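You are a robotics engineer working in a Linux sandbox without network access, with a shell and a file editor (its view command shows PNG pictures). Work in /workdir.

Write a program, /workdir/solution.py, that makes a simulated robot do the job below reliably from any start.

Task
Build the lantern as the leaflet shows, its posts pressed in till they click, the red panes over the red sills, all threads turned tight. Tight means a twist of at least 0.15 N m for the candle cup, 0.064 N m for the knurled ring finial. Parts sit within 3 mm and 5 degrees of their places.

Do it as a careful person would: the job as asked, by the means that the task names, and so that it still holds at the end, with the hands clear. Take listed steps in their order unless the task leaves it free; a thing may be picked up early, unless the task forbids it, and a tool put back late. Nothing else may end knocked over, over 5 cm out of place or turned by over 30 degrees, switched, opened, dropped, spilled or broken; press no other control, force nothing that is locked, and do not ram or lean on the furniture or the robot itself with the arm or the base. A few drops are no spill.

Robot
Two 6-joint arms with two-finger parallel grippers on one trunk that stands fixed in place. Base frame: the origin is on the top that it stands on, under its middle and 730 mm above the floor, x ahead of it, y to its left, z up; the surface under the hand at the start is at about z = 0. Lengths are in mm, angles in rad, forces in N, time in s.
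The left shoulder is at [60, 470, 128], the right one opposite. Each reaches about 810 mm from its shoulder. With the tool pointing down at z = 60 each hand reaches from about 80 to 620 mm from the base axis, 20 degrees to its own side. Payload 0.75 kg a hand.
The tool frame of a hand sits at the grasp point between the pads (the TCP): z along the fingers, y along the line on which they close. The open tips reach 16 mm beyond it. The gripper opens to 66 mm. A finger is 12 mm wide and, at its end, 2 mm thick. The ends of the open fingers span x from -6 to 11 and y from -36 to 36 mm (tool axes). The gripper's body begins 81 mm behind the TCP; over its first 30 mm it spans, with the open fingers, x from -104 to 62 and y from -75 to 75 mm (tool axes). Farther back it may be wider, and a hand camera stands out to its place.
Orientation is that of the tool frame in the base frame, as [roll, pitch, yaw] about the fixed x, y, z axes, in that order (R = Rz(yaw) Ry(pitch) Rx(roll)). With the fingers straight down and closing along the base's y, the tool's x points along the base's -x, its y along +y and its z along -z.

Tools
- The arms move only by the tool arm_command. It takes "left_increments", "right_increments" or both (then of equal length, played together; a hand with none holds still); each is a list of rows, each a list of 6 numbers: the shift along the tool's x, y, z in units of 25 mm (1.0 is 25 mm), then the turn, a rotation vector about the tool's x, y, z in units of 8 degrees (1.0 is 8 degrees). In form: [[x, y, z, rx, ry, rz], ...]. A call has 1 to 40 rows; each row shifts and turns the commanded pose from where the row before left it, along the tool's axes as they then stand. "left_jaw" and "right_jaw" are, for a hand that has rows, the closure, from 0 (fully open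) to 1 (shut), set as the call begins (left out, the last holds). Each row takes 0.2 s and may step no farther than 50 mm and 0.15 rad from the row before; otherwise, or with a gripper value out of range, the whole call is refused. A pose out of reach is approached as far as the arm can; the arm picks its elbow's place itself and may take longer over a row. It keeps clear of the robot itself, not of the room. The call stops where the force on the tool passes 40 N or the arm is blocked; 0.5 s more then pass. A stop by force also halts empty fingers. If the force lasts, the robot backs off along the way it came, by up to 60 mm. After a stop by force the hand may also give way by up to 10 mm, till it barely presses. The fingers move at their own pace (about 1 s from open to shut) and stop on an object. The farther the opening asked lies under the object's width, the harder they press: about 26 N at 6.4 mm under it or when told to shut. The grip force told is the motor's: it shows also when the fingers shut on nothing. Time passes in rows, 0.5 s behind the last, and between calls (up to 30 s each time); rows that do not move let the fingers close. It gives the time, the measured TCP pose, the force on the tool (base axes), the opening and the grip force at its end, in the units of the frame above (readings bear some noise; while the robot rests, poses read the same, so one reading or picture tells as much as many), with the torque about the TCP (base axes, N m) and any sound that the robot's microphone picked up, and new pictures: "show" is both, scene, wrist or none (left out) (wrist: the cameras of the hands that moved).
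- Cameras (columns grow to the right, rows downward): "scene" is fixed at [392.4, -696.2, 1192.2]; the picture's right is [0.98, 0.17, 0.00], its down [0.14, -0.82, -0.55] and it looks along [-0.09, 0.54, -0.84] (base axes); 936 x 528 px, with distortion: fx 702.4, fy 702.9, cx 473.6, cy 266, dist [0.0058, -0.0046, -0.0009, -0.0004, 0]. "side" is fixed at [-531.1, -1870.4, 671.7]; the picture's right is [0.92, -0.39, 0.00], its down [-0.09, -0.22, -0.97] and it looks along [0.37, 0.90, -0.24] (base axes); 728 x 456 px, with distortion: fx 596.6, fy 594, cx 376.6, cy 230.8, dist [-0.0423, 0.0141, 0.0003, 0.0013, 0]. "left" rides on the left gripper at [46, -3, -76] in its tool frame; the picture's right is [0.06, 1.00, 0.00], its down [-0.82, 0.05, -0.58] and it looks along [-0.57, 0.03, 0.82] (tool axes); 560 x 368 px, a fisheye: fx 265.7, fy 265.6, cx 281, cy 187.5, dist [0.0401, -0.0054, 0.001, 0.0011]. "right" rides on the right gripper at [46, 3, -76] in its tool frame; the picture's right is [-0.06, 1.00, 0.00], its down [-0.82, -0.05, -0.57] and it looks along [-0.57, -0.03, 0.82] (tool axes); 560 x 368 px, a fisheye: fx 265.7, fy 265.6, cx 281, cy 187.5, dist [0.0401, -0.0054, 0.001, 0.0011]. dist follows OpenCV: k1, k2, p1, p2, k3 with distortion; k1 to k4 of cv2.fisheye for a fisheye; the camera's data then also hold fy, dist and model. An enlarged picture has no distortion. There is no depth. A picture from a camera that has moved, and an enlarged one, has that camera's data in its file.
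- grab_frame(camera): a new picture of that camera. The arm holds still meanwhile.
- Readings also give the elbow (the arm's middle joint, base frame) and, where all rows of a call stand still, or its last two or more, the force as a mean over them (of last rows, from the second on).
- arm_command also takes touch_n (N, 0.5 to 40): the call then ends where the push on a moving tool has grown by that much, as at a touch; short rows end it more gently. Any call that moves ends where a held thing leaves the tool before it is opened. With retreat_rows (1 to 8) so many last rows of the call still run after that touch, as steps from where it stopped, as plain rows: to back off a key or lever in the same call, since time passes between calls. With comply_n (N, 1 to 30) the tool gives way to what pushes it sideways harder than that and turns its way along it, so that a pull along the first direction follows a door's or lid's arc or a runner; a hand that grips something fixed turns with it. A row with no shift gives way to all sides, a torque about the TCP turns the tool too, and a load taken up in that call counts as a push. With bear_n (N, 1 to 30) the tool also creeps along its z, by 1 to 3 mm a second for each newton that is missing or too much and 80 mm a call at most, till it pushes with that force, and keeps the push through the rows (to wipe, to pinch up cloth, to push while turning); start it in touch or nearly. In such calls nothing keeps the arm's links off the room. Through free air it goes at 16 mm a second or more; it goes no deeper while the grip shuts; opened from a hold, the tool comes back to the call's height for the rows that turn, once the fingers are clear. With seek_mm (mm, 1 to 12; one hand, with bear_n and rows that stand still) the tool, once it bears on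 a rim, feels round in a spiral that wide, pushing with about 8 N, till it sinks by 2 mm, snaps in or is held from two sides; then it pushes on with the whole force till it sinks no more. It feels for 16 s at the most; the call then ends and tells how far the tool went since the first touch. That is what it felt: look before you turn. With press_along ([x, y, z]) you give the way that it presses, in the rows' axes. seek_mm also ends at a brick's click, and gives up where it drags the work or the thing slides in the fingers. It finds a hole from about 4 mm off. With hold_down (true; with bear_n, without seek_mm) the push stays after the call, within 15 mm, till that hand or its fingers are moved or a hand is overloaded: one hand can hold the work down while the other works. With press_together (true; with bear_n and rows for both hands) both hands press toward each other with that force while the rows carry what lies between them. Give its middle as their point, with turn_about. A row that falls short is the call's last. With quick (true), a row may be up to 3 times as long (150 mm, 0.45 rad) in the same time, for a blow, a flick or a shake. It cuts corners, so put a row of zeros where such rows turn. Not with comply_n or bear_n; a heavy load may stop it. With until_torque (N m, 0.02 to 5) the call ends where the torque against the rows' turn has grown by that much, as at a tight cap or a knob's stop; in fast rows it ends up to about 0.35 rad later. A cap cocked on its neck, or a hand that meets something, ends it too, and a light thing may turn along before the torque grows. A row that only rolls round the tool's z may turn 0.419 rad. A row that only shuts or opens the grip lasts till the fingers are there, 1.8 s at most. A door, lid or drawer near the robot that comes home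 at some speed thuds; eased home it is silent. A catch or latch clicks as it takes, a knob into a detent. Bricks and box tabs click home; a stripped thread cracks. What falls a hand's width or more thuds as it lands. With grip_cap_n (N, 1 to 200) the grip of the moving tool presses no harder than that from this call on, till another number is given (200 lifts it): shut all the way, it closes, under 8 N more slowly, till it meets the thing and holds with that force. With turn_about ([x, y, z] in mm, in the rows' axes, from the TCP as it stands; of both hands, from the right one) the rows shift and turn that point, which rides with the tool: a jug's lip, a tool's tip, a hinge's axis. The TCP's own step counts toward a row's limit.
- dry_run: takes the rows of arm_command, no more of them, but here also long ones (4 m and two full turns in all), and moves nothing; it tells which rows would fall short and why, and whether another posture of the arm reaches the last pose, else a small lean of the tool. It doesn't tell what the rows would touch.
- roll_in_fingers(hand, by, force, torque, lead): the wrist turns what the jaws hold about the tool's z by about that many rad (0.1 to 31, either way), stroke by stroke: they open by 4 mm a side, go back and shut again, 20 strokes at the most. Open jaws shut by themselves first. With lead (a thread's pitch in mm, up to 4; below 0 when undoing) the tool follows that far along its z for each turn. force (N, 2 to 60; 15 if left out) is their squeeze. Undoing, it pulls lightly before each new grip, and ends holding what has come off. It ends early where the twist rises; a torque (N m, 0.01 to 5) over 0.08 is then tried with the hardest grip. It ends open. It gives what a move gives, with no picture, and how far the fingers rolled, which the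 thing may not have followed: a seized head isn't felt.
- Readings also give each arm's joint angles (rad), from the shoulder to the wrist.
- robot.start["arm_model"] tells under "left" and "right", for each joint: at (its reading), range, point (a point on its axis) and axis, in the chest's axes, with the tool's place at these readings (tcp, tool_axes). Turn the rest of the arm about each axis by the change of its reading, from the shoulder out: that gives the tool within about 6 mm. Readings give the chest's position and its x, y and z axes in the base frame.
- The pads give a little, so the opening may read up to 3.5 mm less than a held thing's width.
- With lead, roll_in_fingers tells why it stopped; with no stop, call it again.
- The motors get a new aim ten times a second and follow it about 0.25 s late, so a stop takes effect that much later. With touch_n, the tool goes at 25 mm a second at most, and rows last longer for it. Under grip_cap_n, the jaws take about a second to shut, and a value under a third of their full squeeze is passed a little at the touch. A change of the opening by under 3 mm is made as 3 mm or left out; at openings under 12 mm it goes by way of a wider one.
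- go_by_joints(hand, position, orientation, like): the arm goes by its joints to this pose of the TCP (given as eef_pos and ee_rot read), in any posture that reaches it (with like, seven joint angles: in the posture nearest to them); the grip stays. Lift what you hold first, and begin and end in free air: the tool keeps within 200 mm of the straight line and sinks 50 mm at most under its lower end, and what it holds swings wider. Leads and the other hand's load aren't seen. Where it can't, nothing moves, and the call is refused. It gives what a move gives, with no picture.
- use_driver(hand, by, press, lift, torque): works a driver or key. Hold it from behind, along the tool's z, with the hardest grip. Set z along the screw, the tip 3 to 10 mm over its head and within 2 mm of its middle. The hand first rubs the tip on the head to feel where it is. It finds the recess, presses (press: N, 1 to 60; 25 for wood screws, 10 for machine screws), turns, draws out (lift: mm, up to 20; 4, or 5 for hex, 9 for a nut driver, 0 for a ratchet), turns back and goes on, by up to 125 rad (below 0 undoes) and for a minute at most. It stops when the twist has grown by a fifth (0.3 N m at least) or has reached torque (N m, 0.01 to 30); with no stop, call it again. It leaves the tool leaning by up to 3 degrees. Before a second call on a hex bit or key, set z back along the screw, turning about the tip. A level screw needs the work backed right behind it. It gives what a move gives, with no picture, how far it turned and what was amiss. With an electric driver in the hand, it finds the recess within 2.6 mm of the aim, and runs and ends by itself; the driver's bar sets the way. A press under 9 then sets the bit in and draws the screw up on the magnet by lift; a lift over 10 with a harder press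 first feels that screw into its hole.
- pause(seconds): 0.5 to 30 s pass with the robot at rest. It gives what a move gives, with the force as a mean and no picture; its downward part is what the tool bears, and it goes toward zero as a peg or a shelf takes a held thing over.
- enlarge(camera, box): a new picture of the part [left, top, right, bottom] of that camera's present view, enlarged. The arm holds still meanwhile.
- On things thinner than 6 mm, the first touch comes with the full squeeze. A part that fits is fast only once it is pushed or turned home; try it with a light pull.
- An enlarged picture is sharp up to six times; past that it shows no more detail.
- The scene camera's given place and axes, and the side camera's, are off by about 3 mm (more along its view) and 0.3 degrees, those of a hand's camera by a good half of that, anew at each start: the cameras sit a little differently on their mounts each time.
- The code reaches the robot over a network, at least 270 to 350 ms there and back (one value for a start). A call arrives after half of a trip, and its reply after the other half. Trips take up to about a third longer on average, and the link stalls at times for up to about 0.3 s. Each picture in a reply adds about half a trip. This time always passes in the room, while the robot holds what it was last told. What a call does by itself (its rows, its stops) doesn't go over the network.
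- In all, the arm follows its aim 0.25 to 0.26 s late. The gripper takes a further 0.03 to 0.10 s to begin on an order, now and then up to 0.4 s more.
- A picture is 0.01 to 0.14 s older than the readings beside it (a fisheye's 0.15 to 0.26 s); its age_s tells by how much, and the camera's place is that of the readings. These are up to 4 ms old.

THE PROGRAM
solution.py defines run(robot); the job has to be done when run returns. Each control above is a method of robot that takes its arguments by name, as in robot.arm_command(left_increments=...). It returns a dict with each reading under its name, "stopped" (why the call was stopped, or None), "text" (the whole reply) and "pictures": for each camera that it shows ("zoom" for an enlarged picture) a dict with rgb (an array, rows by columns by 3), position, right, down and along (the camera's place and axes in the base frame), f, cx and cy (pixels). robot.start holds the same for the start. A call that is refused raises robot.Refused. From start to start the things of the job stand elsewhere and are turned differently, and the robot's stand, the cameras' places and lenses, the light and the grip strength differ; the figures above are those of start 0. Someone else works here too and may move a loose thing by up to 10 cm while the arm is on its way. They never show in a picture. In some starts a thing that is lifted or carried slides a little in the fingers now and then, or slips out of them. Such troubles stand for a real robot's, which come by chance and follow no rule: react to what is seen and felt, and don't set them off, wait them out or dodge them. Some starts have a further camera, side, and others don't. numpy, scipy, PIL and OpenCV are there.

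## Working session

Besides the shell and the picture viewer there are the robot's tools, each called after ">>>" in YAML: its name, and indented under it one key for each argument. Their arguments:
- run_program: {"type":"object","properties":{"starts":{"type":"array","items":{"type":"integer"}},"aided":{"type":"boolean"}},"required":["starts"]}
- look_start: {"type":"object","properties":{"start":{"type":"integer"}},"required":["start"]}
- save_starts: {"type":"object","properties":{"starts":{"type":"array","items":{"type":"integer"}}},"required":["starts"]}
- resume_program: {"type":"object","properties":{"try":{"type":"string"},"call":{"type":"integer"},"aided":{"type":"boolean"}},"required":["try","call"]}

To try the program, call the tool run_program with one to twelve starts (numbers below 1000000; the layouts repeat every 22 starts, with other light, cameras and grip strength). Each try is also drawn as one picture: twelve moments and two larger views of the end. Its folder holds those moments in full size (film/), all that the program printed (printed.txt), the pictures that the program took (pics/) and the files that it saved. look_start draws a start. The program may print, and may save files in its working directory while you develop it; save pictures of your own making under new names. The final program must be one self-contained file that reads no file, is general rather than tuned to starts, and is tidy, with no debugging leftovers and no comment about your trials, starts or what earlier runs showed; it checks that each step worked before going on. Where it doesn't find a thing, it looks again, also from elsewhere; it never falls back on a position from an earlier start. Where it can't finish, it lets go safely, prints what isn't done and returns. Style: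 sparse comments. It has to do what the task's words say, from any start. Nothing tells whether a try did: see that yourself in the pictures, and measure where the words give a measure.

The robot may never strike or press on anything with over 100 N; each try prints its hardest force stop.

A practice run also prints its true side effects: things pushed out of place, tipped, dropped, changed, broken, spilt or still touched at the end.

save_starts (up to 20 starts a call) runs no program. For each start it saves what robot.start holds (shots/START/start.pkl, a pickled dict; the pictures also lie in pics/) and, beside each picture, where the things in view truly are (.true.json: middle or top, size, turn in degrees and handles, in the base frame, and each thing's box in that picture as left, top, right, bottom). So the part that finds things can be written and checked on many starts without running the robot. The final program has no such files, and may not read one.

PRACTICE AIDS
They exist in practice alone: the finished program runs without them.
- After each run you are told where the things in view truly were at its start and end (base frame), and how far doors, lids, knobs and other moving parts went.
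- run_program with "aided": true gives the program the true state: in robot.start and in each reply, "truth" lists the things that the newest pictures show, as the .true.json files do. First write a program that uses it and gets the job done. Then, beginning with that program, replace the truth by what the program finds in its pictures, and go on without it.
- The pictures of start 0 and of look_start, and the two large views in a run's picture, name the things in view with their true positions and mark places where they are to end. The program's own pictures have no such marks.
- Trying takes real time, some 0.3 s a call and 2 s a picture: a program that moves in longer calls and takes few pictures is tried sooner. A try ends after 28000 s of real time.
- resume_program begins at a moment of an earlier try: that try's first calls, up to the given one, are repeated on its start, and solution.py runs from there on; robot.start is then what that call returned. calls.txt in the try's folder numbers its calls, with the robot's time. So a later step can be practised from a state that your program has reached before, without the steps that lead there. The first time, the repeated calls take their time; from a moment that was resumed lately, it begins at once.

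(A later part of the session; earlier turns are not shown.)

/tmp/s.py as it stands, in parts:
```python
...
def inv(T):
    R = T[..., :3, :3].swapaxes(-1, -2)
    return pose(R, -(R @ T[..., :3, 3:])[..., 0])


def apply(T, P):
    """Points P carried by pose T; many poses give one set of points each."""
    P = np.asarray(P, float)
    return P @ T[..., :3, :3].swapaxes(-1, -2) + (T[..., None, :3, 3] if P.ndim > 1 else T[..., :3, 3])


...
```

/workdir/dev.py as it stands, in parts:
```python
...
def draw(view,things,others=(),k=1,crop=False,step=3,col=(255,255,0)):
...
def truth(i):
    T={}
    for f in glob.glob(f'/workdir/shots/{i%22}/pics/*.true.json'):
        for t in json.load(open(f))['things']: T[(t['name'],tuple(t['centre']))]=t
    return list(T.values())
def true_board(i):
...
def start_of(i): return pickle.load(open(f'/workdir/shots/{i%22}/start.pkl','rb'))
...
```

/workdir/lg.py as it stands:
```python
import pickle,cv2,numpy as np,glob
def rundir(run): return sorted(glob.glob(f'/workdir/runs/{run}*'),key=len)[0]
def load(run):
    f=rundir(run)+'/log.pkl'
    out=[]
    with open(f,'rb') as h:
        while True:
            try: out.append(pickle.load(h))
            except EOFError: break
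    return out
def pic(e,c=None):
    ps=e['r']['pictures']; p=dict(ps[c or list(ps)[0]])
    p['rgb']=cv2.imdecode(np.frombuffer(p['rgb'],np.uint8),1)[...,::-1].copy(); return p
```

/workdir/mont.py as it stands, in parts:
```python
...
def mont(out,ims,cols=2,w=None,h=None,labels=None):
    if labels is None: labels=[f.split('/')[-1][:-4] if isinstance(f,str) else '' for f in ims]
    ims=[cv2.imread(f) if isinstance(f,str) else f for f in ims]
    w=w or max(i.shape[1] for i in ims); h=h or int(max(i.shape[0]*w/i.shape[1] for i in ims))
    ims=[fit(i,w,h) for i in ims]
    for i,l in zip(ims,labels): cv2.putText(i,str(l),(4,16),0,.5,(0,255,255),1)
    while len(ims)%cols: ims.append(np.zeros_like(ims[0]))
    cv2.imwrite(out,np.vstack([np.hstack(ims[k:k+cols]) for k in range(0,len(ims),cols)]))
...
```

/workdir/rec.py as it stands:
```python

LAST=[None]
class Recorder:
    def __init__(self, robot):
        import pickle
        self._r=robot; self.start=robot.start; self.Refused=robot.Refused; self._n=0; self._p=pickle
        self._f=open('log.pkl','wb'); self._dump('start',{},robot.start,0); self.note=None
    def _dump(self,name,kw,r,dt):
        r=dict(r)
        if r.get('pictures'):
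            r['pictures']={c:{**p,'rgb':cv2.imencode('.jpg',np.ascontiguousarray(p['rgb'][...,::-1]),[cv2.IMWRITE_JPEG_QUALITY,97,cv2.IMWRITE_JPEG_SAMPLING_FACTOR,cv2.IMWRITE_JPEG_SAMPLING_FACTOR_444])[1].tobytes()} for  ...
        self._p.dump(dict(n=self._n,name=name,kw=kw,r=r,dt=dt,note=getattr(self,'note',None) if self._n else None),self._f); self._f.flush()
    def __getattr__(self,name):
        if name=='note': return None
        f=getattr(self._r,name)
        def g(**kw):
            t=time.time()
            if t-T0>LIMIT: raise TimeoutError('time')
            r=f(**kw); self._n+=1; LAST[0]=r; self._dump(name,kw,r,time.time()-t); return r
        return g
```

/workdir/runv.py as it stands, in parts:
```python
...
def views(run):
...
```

```bash
cd /workdir && for f in e_arm f_kinds g_bench h_find j_job; do diff old/src025/$f.py old/src026/$f.py; done | cut -c1-170; ls -t t*.py | head -12; cat t16.py t18.py t19.py t20.py t22.py | cut -c1-220
```

```text
11c11,12
<     grips: (width, yaws, contacts, cost), where cost(lean, contact) rates a grip for placing; spin: how far it may roll."""
---
>     grips: (width, yaws, contacts, cost), where cost(lean, contact) rates a grip for placing;
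>     spin: how far it may roll; mark: the merit that a find has to reach."""
13c14
<     def __init__(self, shape, turns, safe, likely, *grips, spin=0.0):
---
>     def __init__(self, shape, turns, safe, likely, *grips, spin=0.0, mark=0.5):
18c19
<         self.spin = covariance(spin * np.eye(6)[5])
---
>         self.spin, self.mark = covariance(spin * np.eye(6)[5]), mark
42c43
< PANES = Kind(PANE, 2, [(90, 90)], [(40, 90), (52, 90), (65, 90), (78, 90)],
---
> PANES = Kind(PANE, 2, [(90, 90)], [(0, 0), (20, 0), (40, 90), (52, 90), (65, 68), (65, 90), (65, 112), (78, 90), (90, 68)],
47c48
<              (58, [0], [(-6.5, 0, z) for z in (50, 25)], lambda lean, at: UNFIT if 70 <= lean <= 110 else np.inf))
---
>              (58, [0], [(-6.5, 0, z) for z in (50, 25)], lambda lean, at: UNFIT if 70 <= lean <= 110 else np.inf), mark=0.72)
70c70
<     if fit.count > 15 and fit.score < enough:
---
>     if fit.count > 15 and (fit.score < enough or fit.proof < 0.2):
174a175,178
> 
>     def face(self, arm, corners, distance, rise, shun=()):
>         """Takes a hand's camera to where it sees a thing's broad side."""
>         self.vantage(arm, corners, distance, rise, shun=shun, doubt=np.cov(corners.T) / 400 + np.eye(3) / 2)
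6c6
< CELLS = grid(np.arange(30, 650, CELL), np.arange(-585, 650, CELL), [18])
---
> CELLS = grid(np.arange(30, 650, CELL), np.arange(-585, 650, CELL), [0])
13c13
<     size = norm(shape.high - shape.low) * view.scale(T[:3, 3])
---
>     size = shape.size * view.scale(T[:3, 3])
48,49c48,49
<     def guesses(self, view, thing, places=CELLS, width=CELL):
<         """Fits of a thing in a picture, within squares round some places; the best first."""
---
>     def resting_poses(self, view, thing, places, width):
>         """Poses in which a thing may rest within squares round some places; those that suit a picture best come first."""
51d50
<         size = norm(shape.high - shape.low)
53c52
<             step = max(size / 40, 2.2 / view.scale(at))
---
>             step = max(shape.size / 40, 2.2 / view.scale(at))
55c54,55
<             slides = slides[self.in_sight(view, at + slides, [thing])]
---
>             spots = (at + slides) * [1, 1, 0]
>             slides = slides[self.in_sight(view, spots + np.outer(self.ground(spots) + 15, EZ), [thing])]
63,66c63,73
<         fits, others = [], self.screens([thing])
<         for _, T in sorted(found, key=lambda f: -f[0])[:60]:
<             frame, cov = T @ shift(shape.middle), covariance((3, 3, 3, 0.1, 0.1, 0.12)) + thing.kind.spin
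<             if len(fits) < 12 and sum(norm(f.frame[:3, 3] - frame[:3, 3]) < size / 2 for f in fits) < 4:
---
>         return [T for _, T in sorted(found, key=lambda f: -f[0])[:80]]
> 
>     def guesses(self, view, thing, poses, crowd=4):
>         """Fits of a thing from some of these poses, at most crowd of them at one place; the best first."""
>         shape, fits, others = thing.shape, [], self.screens([thing])
>         for T in poses:
>             frame = T @ shift(shape.middle)
>             near = [f.frame for f in fits if norm(f.frame[:3, 3] - frame[:3, 3]) < shape.size / 2]
>             if len(fits) < 14 and len(near) < crowd and sum(F[:3, 2] @ T[:3, 2] > 0 for F in near) < 0.7 * crowd:
>                 propped = carry([0, 0, shape.size / 20, 0, 0, 0], pose(pointing(apply(inv(frame), view.T[:3, 3]))), np.eye(4))
>                 cov = covariance((3, 3, 3, 0.1, 0.1, 0.12)) + thing.kind.spin + propped
68c75
<         return sorted((f for f in fits if f.count > 15), key=lambda f: -f.proof)
---
>         return sorted((f for f in fits if f.count > 15 and not self.taken(f.centre)), key=lambda f: -f.merit)
71c78
<         """The best fit of a thing near pose T in an enlarged picture."""
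---
>         """Fits of a thing near pose T in an enlarged picture."""
74c81
<         return next(iter(self.guesses(view, thing, [at], 30)), None)
---
>         return self.guesses(view, thing, [T] + self.resting_poses(view, thing, [at], 30), 8)
77c84
<         return any(t.kind and norm(t.centre - at) < 25 for t in self.standing())
---
>         return any(t.kind and norm(t.centre - at) < 20 for t in self.standing())
82,88c89,94
<         for guess in self.guesses(view, thing):
<             at = apply(guess.T, thing.shape.middle)
<             if guess.proof > 0.33 and len(tried) < 2 and all(norm(at - p) > 20 for p in tried) and not self.taken(at):
<                 tried.append(at)
<                 fit = self.closer(arm, thing, guess.T)
<                 if fit and fit.proof > 0.4:
<                     found.append((thing, fit))
---
>         for guess in self.guesses(view, thing, self.resting_poses(view, thing, CELLS, CELL)):
>             if guess.proof > thing.kind.mark - 0.17 and len(tried) < 2 and all(norm(guess.centre - p) > 20 for p in tried):
>                 tried.append(guess.centre)
>                 fits = self.closer(arm, thing, guess.T)
>                 if fits and fits[0].merit > thing.kind.mark - 0.05:
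>                     found.append((thing, fits))
91c97,108
<     def confirm(self, arm, thing, hunch):
---
>     def agreed(self, thing, first, second):
>         """Of the fits in two pictures, the one that holds best in both: its merit and the pose that they agree on."""
>         found, others = [], self.screens([thing])
>         for fits, view in ((first, second[0].view), (second, first[0].view)):
>             for fit in fits[:3]:
>                 frame = fit.T @ shift(thing.shape.middle)
>                 cov = carry(4 * fit.cov, fit.frame, frame) + covariance(np.repeat([1.5, 0.015], 3))
>                 again = Fit(view, [(thing.shape, fit.T)], frame, cov, others)
>                 found.append(((fit.merit + again.merit) / 2, again.T))
>         return max(found, key=lambda f: f[0])
> 
>     def confirm(self, arm, thing, hunches):
93,94c110,111
<         corners = apply(hunch.T, thing.shape.corners)
<         if self.taken(corners.mean(0)):
---
>         hunch = hunches[0]
>         if self.taken(hunch.centre):
96c113
<         self.vantage(arm, corners, 240, 55 * DEG, shun=[hunch.view.T[:3, 3]])
---
>         self.face(arm, apply(hunch.T, thing.shape.corners), 240, 55 * DEG, [hunch.view.T[:3, 3]])
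98,100c115,118
<         fit = self.closer(arm, thing, hunch.T)
<         if fit and fit.proof > max(0.4, 0.94 - hunch.proof):
<             thing.T, thing.sunk = fit.T, 0.0
---
>         fits = self.closer(arm, thing, hunch.T)
>         merit, T = self.agreed(thing, hunches, fits) if fits else (0, None)
>         if merit > thing.kind.mark:
>             thing.T, thing.sunk = T, 0.0
115c133
<                     for thing, hunch in sorted(hunches, key=lambda h: -h[1].proof):
---
>                     for thing, hunch in sorted(hunches, key=lambda h: -h[1][0].merit):
246c246
<         """Looks whether a thing stands in or near a seat, and notes its pose if so; an arm that is named stays put."""
---
>         """How clearly a thing is seen in or near a seat, if at all; its pose is noted. An arm that is named stays put."""
251c251
<             self.vantage(arm, corners, 260, 45 * DEG, shun=shun)
---
>             self.face(arm, corners, 260, 45 * DEG, shun)
259c259,260
<         return view.placed and fit.sound
---
>             return fit.merit
>         return 0.0
263,268c264,271
<         for place in (seat, part.home):
<             if part.last is not None and place and norm((place.poses[0][:3, 3] - part.last)[:2]) < 30:
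<                 if self.sight_in(part, place):
<                     seat.part = part if seat.has_caught(part.T) else None
<                     return
<         self.search([part], part.last)
---
>         def under(place):
>             return part.last is not None and place and norm((place.poses[0][:3, 3] - part.last)[:2]) < 30
> 
>         if under(seat) and self.sight_in(part, seat):
>             seat.part = part if seat.has_caught(part.T) else None
>         elif not (under(part.home) and part.home.depth and self.sight_in(part, part.home) > 0.5 and part.home.has_caught(part.T)):
>             part.T = None
>             self.search([part], part.last)
t26.py
t25.py
t24.py
t23.py
t21.py
t22.py
t20.py
t16.py
t19.py
t18.py
t17.py
t15.py
from runv import *
import re,ast
def cases(s):
    run='025_start%d'%s; L=open(rundir(run)+'/log.txt').read().split('\n'); out=[]
    for i,l in enumerate(L):
        if ' DROP ' in l: d=l
        if ' TRUTH ' in l:
            n=int(l[1:l.index(']')]); end=next((int(m[1:m.index(']')]) for m in L[i:] if '=take' in m),9999)
            out.append((n,end,'post' in d))
    return out
def job_at(v,kind):
    j=Job.__new__(Job); j.things=v.things; j.arms=state0.arms
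    for t in j.things: t.kind={id(POST):POSTS,id(PANE):PANES}.get(id(t.shape))
    return j,Thing('x',kind.shape,None,kind)
state0=Job(Fake(start_of(0)))
if __name__=='__main__':
  for s in map(int,sys.argv[1:]):
    run='025_start%d'%s; V=views(run); E={e['n']:e for e in load(run)}
    for n,end,post in cases(s):
        tr=[t for t in E[n]['r']['truth'] if ('post' if post else 'pane') in t['name']]
        vs=[v for m,v in V.items() if n+2<m<end and not v.zoom][:3]
        if not vs or post: continue
        tr=[t for t in tr if all(norm(k.centre-t['centre'])>12 for k in vs[0].things)]
        print(s,n,[(np.round(t['centre']).tolist(),t.get('tilt')) for t in tr])
        for v in vs:
            j,th=job_at(v,POSTS if post else PANES); t0=time.time(); g=j.guesses(v,th,j.resting_poses(v,th,CELLS,CELL))
            print('    ',v.n,' '.join('%s%.2f/%.2f'%('*'*any(norm(apply(f.T,th.shape.middle)-t['centre'])<15 for t in tr),f.proof,f.score) for f in g[:6]),'%.0fs'%(time.time()-t0),flush=True)
from t16 import *
KINDS={'post':POSTS,'pane':PANES,'cup':CUPS,'candle':CANDLES,'ring':RINGS,'dome':DOMES,'finial':FINIALS}
def pairs(run):
    L=open(rundir(run)+'/log.txt').read().split('\n'); V=views(run); E={e['n']:e['r'].get('truth') for e in load(run)}; used=set()
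    num=lambda l:int(l[1:l.index(']')]); first=next((num(l) for l in L if 'CHECKPOINT' in l or '> take' in l),0)
    G=[(i,num(l),l.split('guesses ')[1]) for i,l in enumerate(L) if ' guesses ' in l and '/' in l and num(l) in V]
    def parse(g): m=re.search(r'([\d.]+)/[\d.]+(\[.*?\])',g); return float(m[1]),np.array(eval(m[2]),float)
    for i,l in enumerate(L):
        if '> confirm' in l:
            name=' '.join(l.split()[4:]); last=max(n for k,n,g in G if k<i and not V[n].zoom)
            A=[(parse(g),n) for k,n,g in G if k<i and n>last and re.match(name+r' \d',g) and n not in used]
            B=[(parse(g),n) for k,n,g in G if i<k<i+8 and re.match(name+r' \d',g) and V[n].zoom]
            if not(A and B): continue
            a=max(A,key=lambda a:a[0][0]); b=B[0]; used|={a[1],b[1]}; short=name.split()[-1]
            tr=E[b[1]] or (truth(int(run.split('start')[1])) if b[1]<=first else None)
            if tr is None: continue
            yield short,V[a[1]],V[b[1]],a[0][1],[t for t in tr if t['name'].endswith(short) or short=='pane' in t['name']]
if __name__=='__main__':
  for run in sys.argv[1:]:
    for name,va,vb,at,tr in pairs(run):
        j,th=job_at(vb,KINDS[name]); t0=time.time()
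        F=[j.guesses(v,th,j.resting_poses(v,th,[at],30),8) for v in (va,vb)]
        if not all(F): print(run,name,'nofits'); continue
        m,T,f,g=j.agreed(th,*F); c=apply(T,th.shape.middle); t=min(tr,key=lambda t:norm(c-t['centre'])) if tr else None
        e=c-t['centre'] if t else np.full(3,999)
        print('%-6s %s %s %d/%d m %.2f (%.2f %.2f) %.2f/%.2f %.2f/%.2f'%(name,'T' if norm(e)<20 else '?' if not t else 'F',run.replace('_start','/'),va.n,vb.n,m,F[0][0].merit,F[1][0].merit,f.proof,f.score,g.proof,g.score
from t18 import *
for run,n,m,at in (('020_start63',33,40,[165,-14,15]),('020_start69',47,54,[183,-90,15]),('020_start73',24,30,[184,92,15]),('020_start52',6,16,[436,261,25])):
    V=views(run); v=V[n]; j,th=job_at(V[m],FINIALS); P=np.array([at],float); eye=v.T[:3,3]
    print(run,v.size,v.project(P),unit(P-eye)@v.T[:3,2],norm(P-eye),[t.name for t in j.things][14:],[k for k,(s,T) in enumerate(j.screens()+[(s,v.T@U) for s,U,_ in v.blockers]) if s.hides(apply(inv(T),eye),apply(inv(T),P
from dev import *
import re
run,a,b=sys.argv[1],int(sys.argv[2]),int(sys.argv[3])
cp=max(n for n in (int(re.search(r'cp_(\d+)',f)[1]) for f in glob.glob(rundir(run)+'/cp_*')) if n<a)
j=restore(run,cp); arm=j.arms[0]; T=arm.chain.fk(arm.aim); print('play',(arm.play*1000).round(1).tolist()); q0=arm.q; a0=arm.aim
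for e in load(run):
    if cp<e['n']<=b and 'left_eef_pos' in e['r']:
        for r in e['kw'].get('left_increments',[]): T=T@pose(rot(np.array(r[3:])*8*DEG),np.array(r[:3])*25)
        q=arm.chain.ik(rd(e['r'],'left')); aim=arm.chain.ik(T)
        if e['n']>=a: print(e['n'],'%2d'%len(e['kw'].get('left_increments',[])),'daim',((aim-a0)*1000)[[1,2,4]].round().astype(int),'dq',((q-q0)*1000)[[1,2,4]].round().astype(int),'lead',((aim-q)*1000)[[1,2,4]].round().a
        q0,a0=q,aim
from t16 import *
ims=[]
for run in ['026_start76','026_start80','026_start88']:
    k=0
    for n,v in views(run).items():
        for s,U,sc in v.fits[:1]:
            if s is PANE and v.zoom and sc>.8 and abs(unit(U[:3,3]-v.T[:3,3])@U[:3,0])>.5 and v.inside(v.project(apply(U,[[0,0,15],[0,0,85]]))).all():
                P=apply(U,grid([0],np.arange(-30,30,.25),np.arange(0,100,.25))).reshape(240,400,3)
                im=cv2.remap(v.rgb,v.project(P).astype(np.float32),None,cv2.INTER_LINEAR)
                if np.median(im[...,0])<2*np.median(im[...,1]) and k<3: ims.append(im[...,::-1].copy()); k+=1
fin=[]
for run,n in (('026_start78',664),('026_start78',667),('020_start52',748),('020_start58',752),('020_start73',766),('020_start60',746)):
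    v=views(run)[n]; s,U,_=v.fits[-1]; fin.append(draw(v,[(FINIAL,U)],(),4,True,4))
mont('v/a.png',ims[:6]+fin,3,460)
```

```bash
cd /workdir && export OMP_NUM_THREADS=1 OPENBLAS_NUM_THREADS=1; cat dev.py | cut -c1-200; cat > t27.py <<'EOF'
from runv import *
ims=[];labels=[]
for run,n in (('025_start0',233),('025_start3',253),('025_start8',618),('025_start5',599),('025_start4',752),('025_start5',502),('020_start61',640),('026_start80',497),('025_start2',304)):
    V=views(run); m=max(k for k in V if k<=n and not V[k].zoom); v=V[m]
    ims.append(draw(v,[(t.shape,t.T) for t in v.things],[],1,step=9,col=(0,255,0))); labels.append(run[1:3]+'/'+run[9:]+' %d'%m)
mont('v/a.png',ims,3,520,labels=labels)
EOF
python t27.py
```

```text
import glob,sys,json,pickle,time
from scipy import optimize,ndimage
for _f in sorted(glob.glob('/workdir/src/*.py')): exec(compile(open(_f).read(),_f,'exec'))
def rays(self, uv):
    uv = np.asarray(uv, float)
    flat = uv.reshape(-1, 1, 2)
    K = np.array([[self.f[0], 0, self.c[0]], [0, self.f[1], self.c[1]], [0, 0, 1]])
    if self.kind == 'fisheye':
        xy = cv2.fisheye.undistortPoints(flat, K, self.dist)
    else:
        xy = cv2.undistortPoints(flat, K, self.dist if self.kind else None)
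    d = np.c_[xy.reshape(-1, 2), np.ones(len(flat))] @ self.T[:3, :3].T
    return unit(d).reshape(uv.shape[:-1] + (3,))

def on_plane(self, uv, z):
    d = self.rays(uv)
    return self.T[:3, 3] + d * ((z - self.T[2, 3]) / d[..., 2:])

View.rays,View.on_plane=rays,on_plane
from lg import *; from mont import *
np.set_printoptions(precision=2,suppress=True,linewidth=200)
def draw(view,things,others=(),k=1,crop=False,step=3,col=(255,255,0)):
    im=np.ascontiguousarray(view.rgb[...,::-1]); im=cv2.resize(im,None,fx=k,fy=k,interpolation=cv2.INTER_CUBIC); A=[]
    for s,T in things:
        P,D,w=outline(view,s,T,list(things)+list(others),step)
        if not len(P): continue
        uv=(view.project(P)+.5)*k-.5; A.append(uv)
        for p in uv: cv2.circle(im,(int(p[0]*16),int(p[1]*16)),8,col,-1,cv2.LINE_AA,4)
    if crop and A:
        A=np.vstack(A); lo=np.maximum(A.min(0)-25,0).astype(int); hi=(A.max(0)+25).astype(int); im=im[lo[1]:hi[1],lo[0]:hi[0]]
    return im
def shapefit(make,p0,obs,free,iters=((6,2),(4,1.3),(3,.8),(3,.7)),psig=2.0,others=None):
    """obs: list of [view,T,sigma6]; joint fit of shape parameters and one pose a view"""
    p=dict(p0); n=len(free)
    for reach,width in iters:
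        sh=make(**p); shs=[make(**{**p,k:p[k]+.05}) for k in free]; rows=[]
        for i,o in enumerate(obs):
            v,T,sg=o[:3]; eye=apply(inv(T),v.T[:3,3]); P,D,w=outline(v,sh,T,o[3] if len(o)>3 else (),4)
            S=sh.segments(eye); Po=apply(inv(T),P); A=S[:,:3]; d=S[:,3:6]-A
            t=np.clip(((Po[:,None]-A)*d).sum(2)/np.maximum((d*d).sum(1),1e-9),0,1); e=np.linalg.norm(A+t[...,None]*d-Po[:,None],axis=2)+(S[:,6]<=0)*9; ix=e.argmin(1); t=t[np.arange(len(ix)),ix][:,None
            uv,al,no=normals(v,P,D); J=np.zeros((len(P),n+6*len(obs)))
            for j,s2 in enumerate(shs):
                S2=s2.segments(eye)[ix]; J[:,j]=((v.project(apply(T,S2[:,:3]*(1-t)+S2[:,3:6]*t))-uv)*no).sum(1)/.05
            F=Fit.__new__(Fit); F.frame=shift(T[:3,3]); F.x=np.zeros(6)
            J[:,n+6*i:n+6*i+6]=F.slopes(v,P,no); rows.append((J,w)+edge_candidates(v,uv,al,no,reach))
        J,w,off,cl=(np.concatenate(v) for v in zip(*rows)); dx=np.zeros(J.shape[1]); sig=np.r_[[psig]*n,np.concatenate([np.maximum(o[2],1e-6) for o in obs])]
        for s in np.geomspace(width,.55*width,7):
            near=cl*np.exp(-.5*((off-(J@dx)[:,None])/s)**2)+1e-12; fo=near.sum(1); k=w*fo/(fo+.12)/(s*s*12)
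            H=(J*k[:,None]).T@J+np.diag(sig**-2.); dx=np.linalg.solve(H,(k*(near*off).sum(1)/fo)@J)
        for j,k in enumerate(free): p[k]+=dx[j]
        for i,o in enumerate(obs): o[1]=moved(o[1],dx[n+6*i:n+6*i+6])
    sd=np.sqrt(np.diag(np.linalg.inv(H)))
    print(' '.join(f'{k}={p[k]:.2f}({sd[j]:.2f})' for j,k in enumerate(free)),'inl',(fo>.2).mean().round(2))
    return p
def truth(i):
    T={}
    for f in glob.glob(f'/workdir/shots/{i%22}/pics/*.true.json'):
        for t in json.load(open(f))['things']: T[(t['name'],tuple(t['centre']))]=t
    return list(T.values())
def true_board(i):
    th=truth(i); r=[t for t in th if t['name']=='crown ring'][0]; a=(r['yaw']+90)*DEG; B=pose(rz(a),np.array(r['centre'])+rz(a)@[-78,-178,-5]); B[2,3]=10
    for _ in range(2):
        P=[];Q=[]
        for t in th:
            if 'post' in t['name']: c=np.array(POST_HOLES)
            elif 'pane' in t['name']: c=np.array(PANE_SLOTS)+[-0.6,0]
            else: continue
            l=apply(inv(B),t['centre'])[:2]; P.append(c[np.linalg.norm(c-l,axis=1).argmin()]); Q.append(t['centre'][:2])
        P=np.array(P,float);Q=np.array(Q); p=P-P.mean(0); q=Q-Q.mean(0); a=np.arctan2((p[:,0]*q[:,1]-p[:,1]*q[:,0]).sum(),(p*q).sum())
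        B=pose(rz(a),np.r_[Q.mean(0)-rz(a)[:2,:2]@P.mean(0),10])
    return B
def rd(r,h): return pose(Rotation.from_euler('xyz',r[h+'_ee_rot']).as_matrix(),r[h+'_eef_pos'])

class Fake:
    def __init__(self,start): self.start=start
def start_of(i): return pickle.load(open(f'/workdir/shots/{i%22}/start.pkl','rb'))
def restore(run,n):
    import io,zlib,base64
    class L(pickle.Unpickler):
        def persistent_load(s,name): return None if name=='REC[0]' else eval(name)
    return L(io.BytesIO(zlib.decompress(base64.b64decode(open(rundir(run)+'/cp_%d.txt'%n).read())))).load()
def why(j,arm,q,opening,but):
    out=[]
    obs=[(t.name,t.shape,t.T) for t in j.standing(but)]+[('room',ROOM,j.things[0].T),('mast',MAST,np.eye(4))]+[('ped',PEDESTAL,a.foot) for a in j.arms]
    for pn,(s,T) in zip(('up','fore','palm','f1','f2'),arm.parts(q,opening)):
        for name,sh,U in obs:
            if name=='ped' and pn in('up','fore'): continue
            out.append((round(float(sh.distance(apply(inv(U)@T,s.points),80).min()),1),pn,name))
    return sorted(out)[:2]
```

View /workdir/v/a.png

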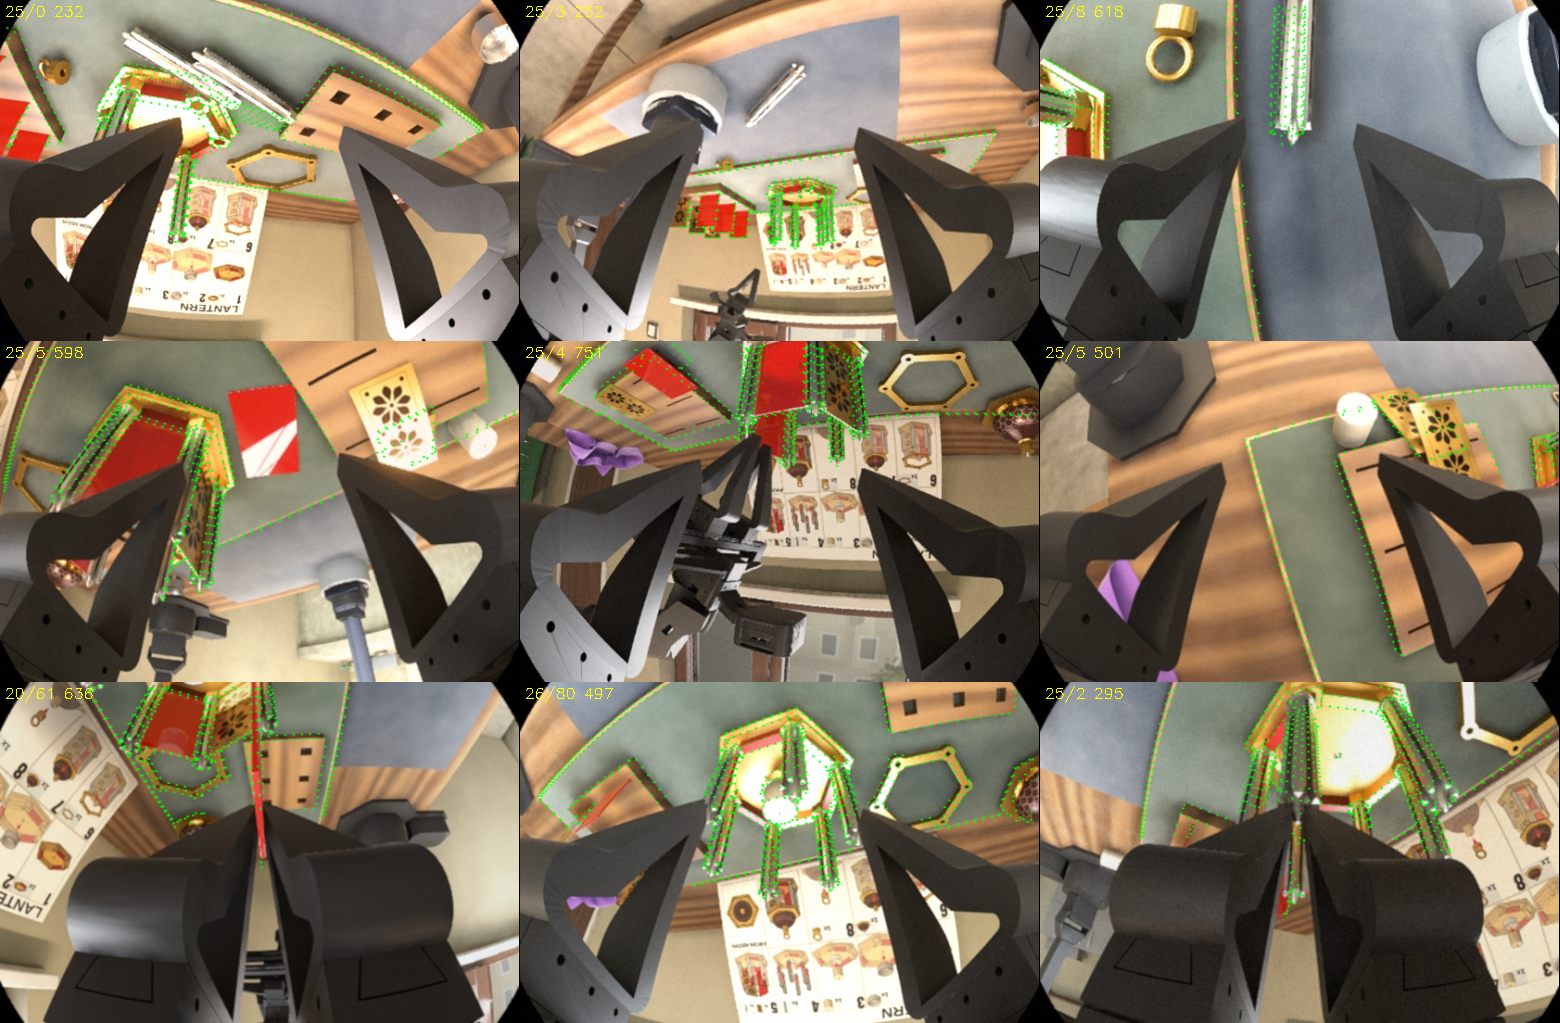

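```bash
cd /workdir && export OMP_NUM_THREADS=1 OPENBLAS_NUM_THREADS=1; python - <<'EOF'
from dev import *
for i in range(22):
    s=start_of(i); c=[t for t in truth(i) if t['name']=='pillar candle']
    print(i,s['left_eef_pos'],c and apply(inv(true_board(i)),c[0]['centre']).round())
print(truth(0)[0])
EOF
cat sim.py | cut -c1-200
```

```text
0 [387.9, 243.5, 223.2] [-146. -428.   13.]
1 [337.6, 106.2, 223.2] [-146. -448.    8.]
2 [313.7, 164.9, 271.3] [-217. -400.    8.]
3 [341.3, 96.0, 222.7] [-121. -445.   13.]
4 [337.0, 247.5, 260.8] [-217. -332.    8.]
5 [329.7, 130.7, 223.2] [-136. -305.   23.]
6 [369.6, 197.5, 223.8] [-215. -345.    8.]
7 [316.1, 162.1, 293.6] [-146. -436.   13.]
8 [348.9, 231.0, 223.6] [-216. -343.    8.]
9 [296.1, 194.7, 264.4] [-145. -286.   23.]
10 [383.1, 294.7, 249.2] [-107. -405.   23.]
11 [368.0, 199.7, 222.8] [-206. -252.    8.]
12 [308.4, 175.3, 245.8] [-160. -362.   23.]
13 [290.1, 204.6, 291.4] [-140. -298.   23.]
14 [340.1, 101.7, 251.3] [-158. -349.   23.]
15 [363.2, 209.0, 223.6] [-206. -387.    8.]
16 [356.8, 293.5, 279.1] [-130. -287.   23.]
17 [369.9, 195.3, 223.7] [-220. -239.    8.]
18 [344.8, 83.2, 221.5] [-149. -406.   23.]
19 [315.0, 161.7, 223.3] [-129. -443.   13.]
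20 [317.2, 159.2, 246.8] [-149. -395.   23.]
21 [322.6, 147.9, 251.1] [-137. -317.   23.]
{'name': 'red glass pane', 'centre': [281.0, -101.0, 60.0], 'size': [58.0, 2.0, 100.0], 'yaw': -87.0, 'tilt': 2, 'foot_top_z': [10.0, 110.0], 'box': [-8, -1, 20, 26]}
"""kinematic dry run of the whole job, with perfect sight"""
from dev import *
def state(i):
    j=Job(Fake(start_of(i))); B=true_board(i); j.things=kit_at(B)+j.loose; j.base=j.things[1]; th=truth(i); rng=np.random.default_rng(i)
    for thing,name in zip(j.loose,('dome','ring','candle','cup','finial')):
        tr=[t for t in th if t['name'].endswith(name)]; kind=thing.kind
        if tr: t=tr[0]; c=np.array(t['centre']); R=rz(t['yaw']*DEG if name!='candle' else (wrap(t['yaw']+45,180)-45)*DEG)@rx(t.get('tilt',0)*DEG)
        else: c=apply(B,[rng.uniform(-220,-110),rng.uniform(-140,120),12]); R=rz(rng.uniform(0,7))@rx(103*DEG)
        if name=='ring': R=B[:3,:3]@rz(30*DEG)
        T=pose(R,c-R@kind.shape.middle); T[2,3]=max(j.ground(c),3*(name=='dome'))-(kind.shape.corners@R[2]).min(); thing.T=T
    j.base.placed=True; j.first_red=0
    for k,t in enumerate(j.things[8:14]): t.name=['red pane','brass pane'][k>2]
    return j
class Refused(Exception): pass
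Fake.Refused=Refused
def follow(self,path,pace=26,push=None,jaw=None,**k):
    self.q=np.array(path[-1]); self.opening=self.opening if jaw is None else jaw
    if push is not None: self.heard.add('snap')
    return True
def settle(self,T,point=PAD,above=0,**k): self.q=self.solve(shift(EZ*above)@T); return True
def grip(self,o,f=200): self.opening=o if o else W[0]-1.5 if sys._getframe(1).f_code.co_name!='press_home' else 5
def dip(self,d): self.q=self.solve(shift(-EZ*d)@self.tool())
Arm.follow,Arm.settle,Arm.grip,Arm.dip=follow,settle,grip,dip; W=[0]; OUT=[]
class F:
    def __init__(s,T): s.T=T; s.score=s.proof=.9; s.count=99; s.placed=s.sound=True
Bench.look=lambda s,*a,**k:F(np.eye(4)); Hands.refit=lambda s,t,*a,**k:F(t.T); Hands.inspect=lambda s,arm,m=None:setattr(arm,'hold_doubt',s.slip(arm,1 if arm.opening<5 else .1)+covariance(np.repeat([1
def look(s,arm,*a,**k): return F(arm.tool()@arm.mount)
def gauge(s,arm,view,noise,*a):
    P=arm.hold_doubt; arm.hold_doubt=P@np.linalg.solve(P+noise,noise); OUT[-1]+='.'; return True
Bench.look=look; Hands.gauge=gauge; Job.sight_in=lambda s,t,seat,*a:(setattr(t,'T',seat.nearest(t.T)),1)[1]
Job.track=Job.face_wick=Job.sort_sills=lambda s,*a:None
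_take=Hands.take
def take(s,t,arm,G,w): W[0]=w; OUT.append('%s%d%s'%(arm.name[0],round(np.arccos(np.clip(-G[2,2],-1,1))/DEG),'e'*(w in(58,28.4)))); _take(s,t,arm,G,w)
Hands.take=take
def tighten(sp): OUT.append('(%s%d/%.1f)'%(sp.arm.name[0],round(sp.lean/DEG),np.ptp(sp.yaws))); sp.swing(sp.yaws[-1]); sp.job.withdraw(sp.arm); return sp.thing.kind is CUPS or close(sp)
def close(sp): sp.take_stance(sp.STEP); OUT.append('(%s%d'%(sp.arm.name[0],round(sp.lean/DEG))); sp.wrench(); OUT.append('%s)'%gap(sp.tools(sp.yaw,sp.lean),sp.arm.tool())[:3].round(1)); sp.job.withdra
Spanner.tighten=tighten; CupSpanner.twist=lambda s,*a:0
_lg=Hands.let_go
def let_go(s,arm,seat):
    if arm.held.kind is PANES: OUT.append('v%d'%((arm.tool()@arm.hold)[2,3]-33.8))
    if not seat.final: OUT.append('@%s'%np.round(np.r_[(arm.tool()@arm.hold)[:3,3],(arm.tool()@arm.hold)[2,2]]))
    return _lg(s,arm,seat)
Hands.let_go=let_go
if __name__=='__main__':
  for i in map(int,sys.argv[1:]):
    j=state(i); OUT.clear(); t0=time.time()
    try:
        j.sockets=j.post_seats(); j.ready_finial(); j.ready_cup(); OUT.append('%.0fs'%(time.time()-t0))
        for step in j.steps(): OUT.append('|'); j.mount(*step)
        for a in j.arms: j.park(a)
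    except Trouble as e:
        import traceback; OUT.append('TROUBLE %s %s'%(e,[f.name for f in traceback.extract_tb(e.__traceback__)][1:]))
    print('%2d'%i,' '.join(OUT).replace(' | ','|'),'%.0fs'%(time.time()-t0),flush=True)
```

```bash
cd /workdir && ls && wc -l src/*.py && cat mk.sh && diff -r old/src027 src
```

```text
aims.py
b1.py
b2.py
b3.py
b4.py
b5.py
b6.py
b7.py
b8.py
cal1.py
cal2.py
cal3.py
cal4.py
cal5.py
cal6.py
cal7.py
calls.py
chk.py
cl.py
crop.py
dev.py
devtools.py
dist.py
ed.py
exp1.py
exp10.py
exp11.py
exp12.py
exp13.py
exp14.py
exp15.py
exp16.py
exp2.py
exp3.py
exp4.py
exp5.py
exp6.py
exp7.py
exp8.py
exp9.py
lg.py
log.txt
lv.sh
m_base.py
m_fin.py
m_fin2.py
m_fin3.py
m_parts.py
m_parts2.py
mem.py
mk.sh
mont.py
o1.txt
o2.txt
old
pics
rec.py
rp.py
runs
runv.py
shots
sim.py
solution.py
src
st.py
start0
sw.py
t1.py
t10.py
t11.py
t12.py
t13.py
t14.py
t15.py
t16.py
t17.py
t18.py
t19.py
t2.py
t20.py
t21.py
t22.py
t23.py
t24.py
t25.py
t26.py
t27.py
t3.py
t4.py
t5.py
t6.py
t7.py
t8.py
t9.py
tab.py
tm.py
v
   116 src/a_core.py
    54 src/b_view.py
   279 src/c_fit.py
   144 src/d_parts.py
   267 src/e_arm.py
    62 src/f_kinds.py
   268 src/g_bench.py
   144 src/h_find.py
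   383 src/i_hands.py
   512 src/j_job.py
  2229 total
#!/bin/bash
# mk.sh EXP [RUN CALL]
cat src/*.py rec.py devtools.py $1 > solution.py
if [ -n "$2" ]; then echo "STATE=($3,'$(cat runs/$2/cp_$3.txt)')" >> solution.py; fi
python -c "import ast;ast.parse(open('solution.py').read())"
diff -r old/src027/h_find.py src/h_find.py
92,93c92,93
<     def taken(self, at):
<         return any(t.kind and norm(t.centre - at) < 20 for t in self.standing())
---
>     def taken(self, at, height=20):
>         return any(t.kind and norm((t.centre - at) / [20, 20, height]) < 1 for t in self.standing())
126c126
<         if merit > 0.5:
---
>         if merit > (0.75 if self.taken(hunch.centre, 45) else 0.5):
diff -r old/src027/j_job.py src/j_job.py
14c14
<         self.height, self.width, self.squeeze = height, width, squeeze
---
>         self.height, self.width, self.squeeze, self.sag = height, width, squeeze, 0.0
55c55,56
<         yaw = max(yaw, self.yaws[-1])
---
>         """Turns the hand to a yaw; with sink, it aims that much lower than where it seized the part."""
>         yaw, sink = max(yaw, self.yaws[-1]), sink and sink + self.sag
61c62,63
<         self.arm.settle(self.tools(self.yaw, self.lean), within=(1, 1.5, 1.5 * DEG))
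---
>         tool = self.tools(self.yaw, self.lean)
>         self.arm.settle(tool, within=(1, 1.5, 1.5 * DEG))
62a65
>         self.sag = max(tool[2, 3] - self.arm.tool()[2, 3], 0)
76c79
<             expected, in_vain = height - ADVANCE * turned, in_vain + max(turned, 1)
---
>             expected, in_vain = height - ADVANCE * turned, in_vain + max(turned, 0.4)
139,140c142,143
<             followed = np.abs(wrap(np.diff(self.headings[-3:]), np.pi))
<             if len(followed) == 2 and followed.max() < self.STEP / 2 and height < HOME:
---
>             followed = np.abs(wrap(np.subtract(self.headings[-3:], self.headings[-1]), np.pi))
>             if len(followed) == 3 and followed.max() < self.STEP / 2 and height < HOME:
```

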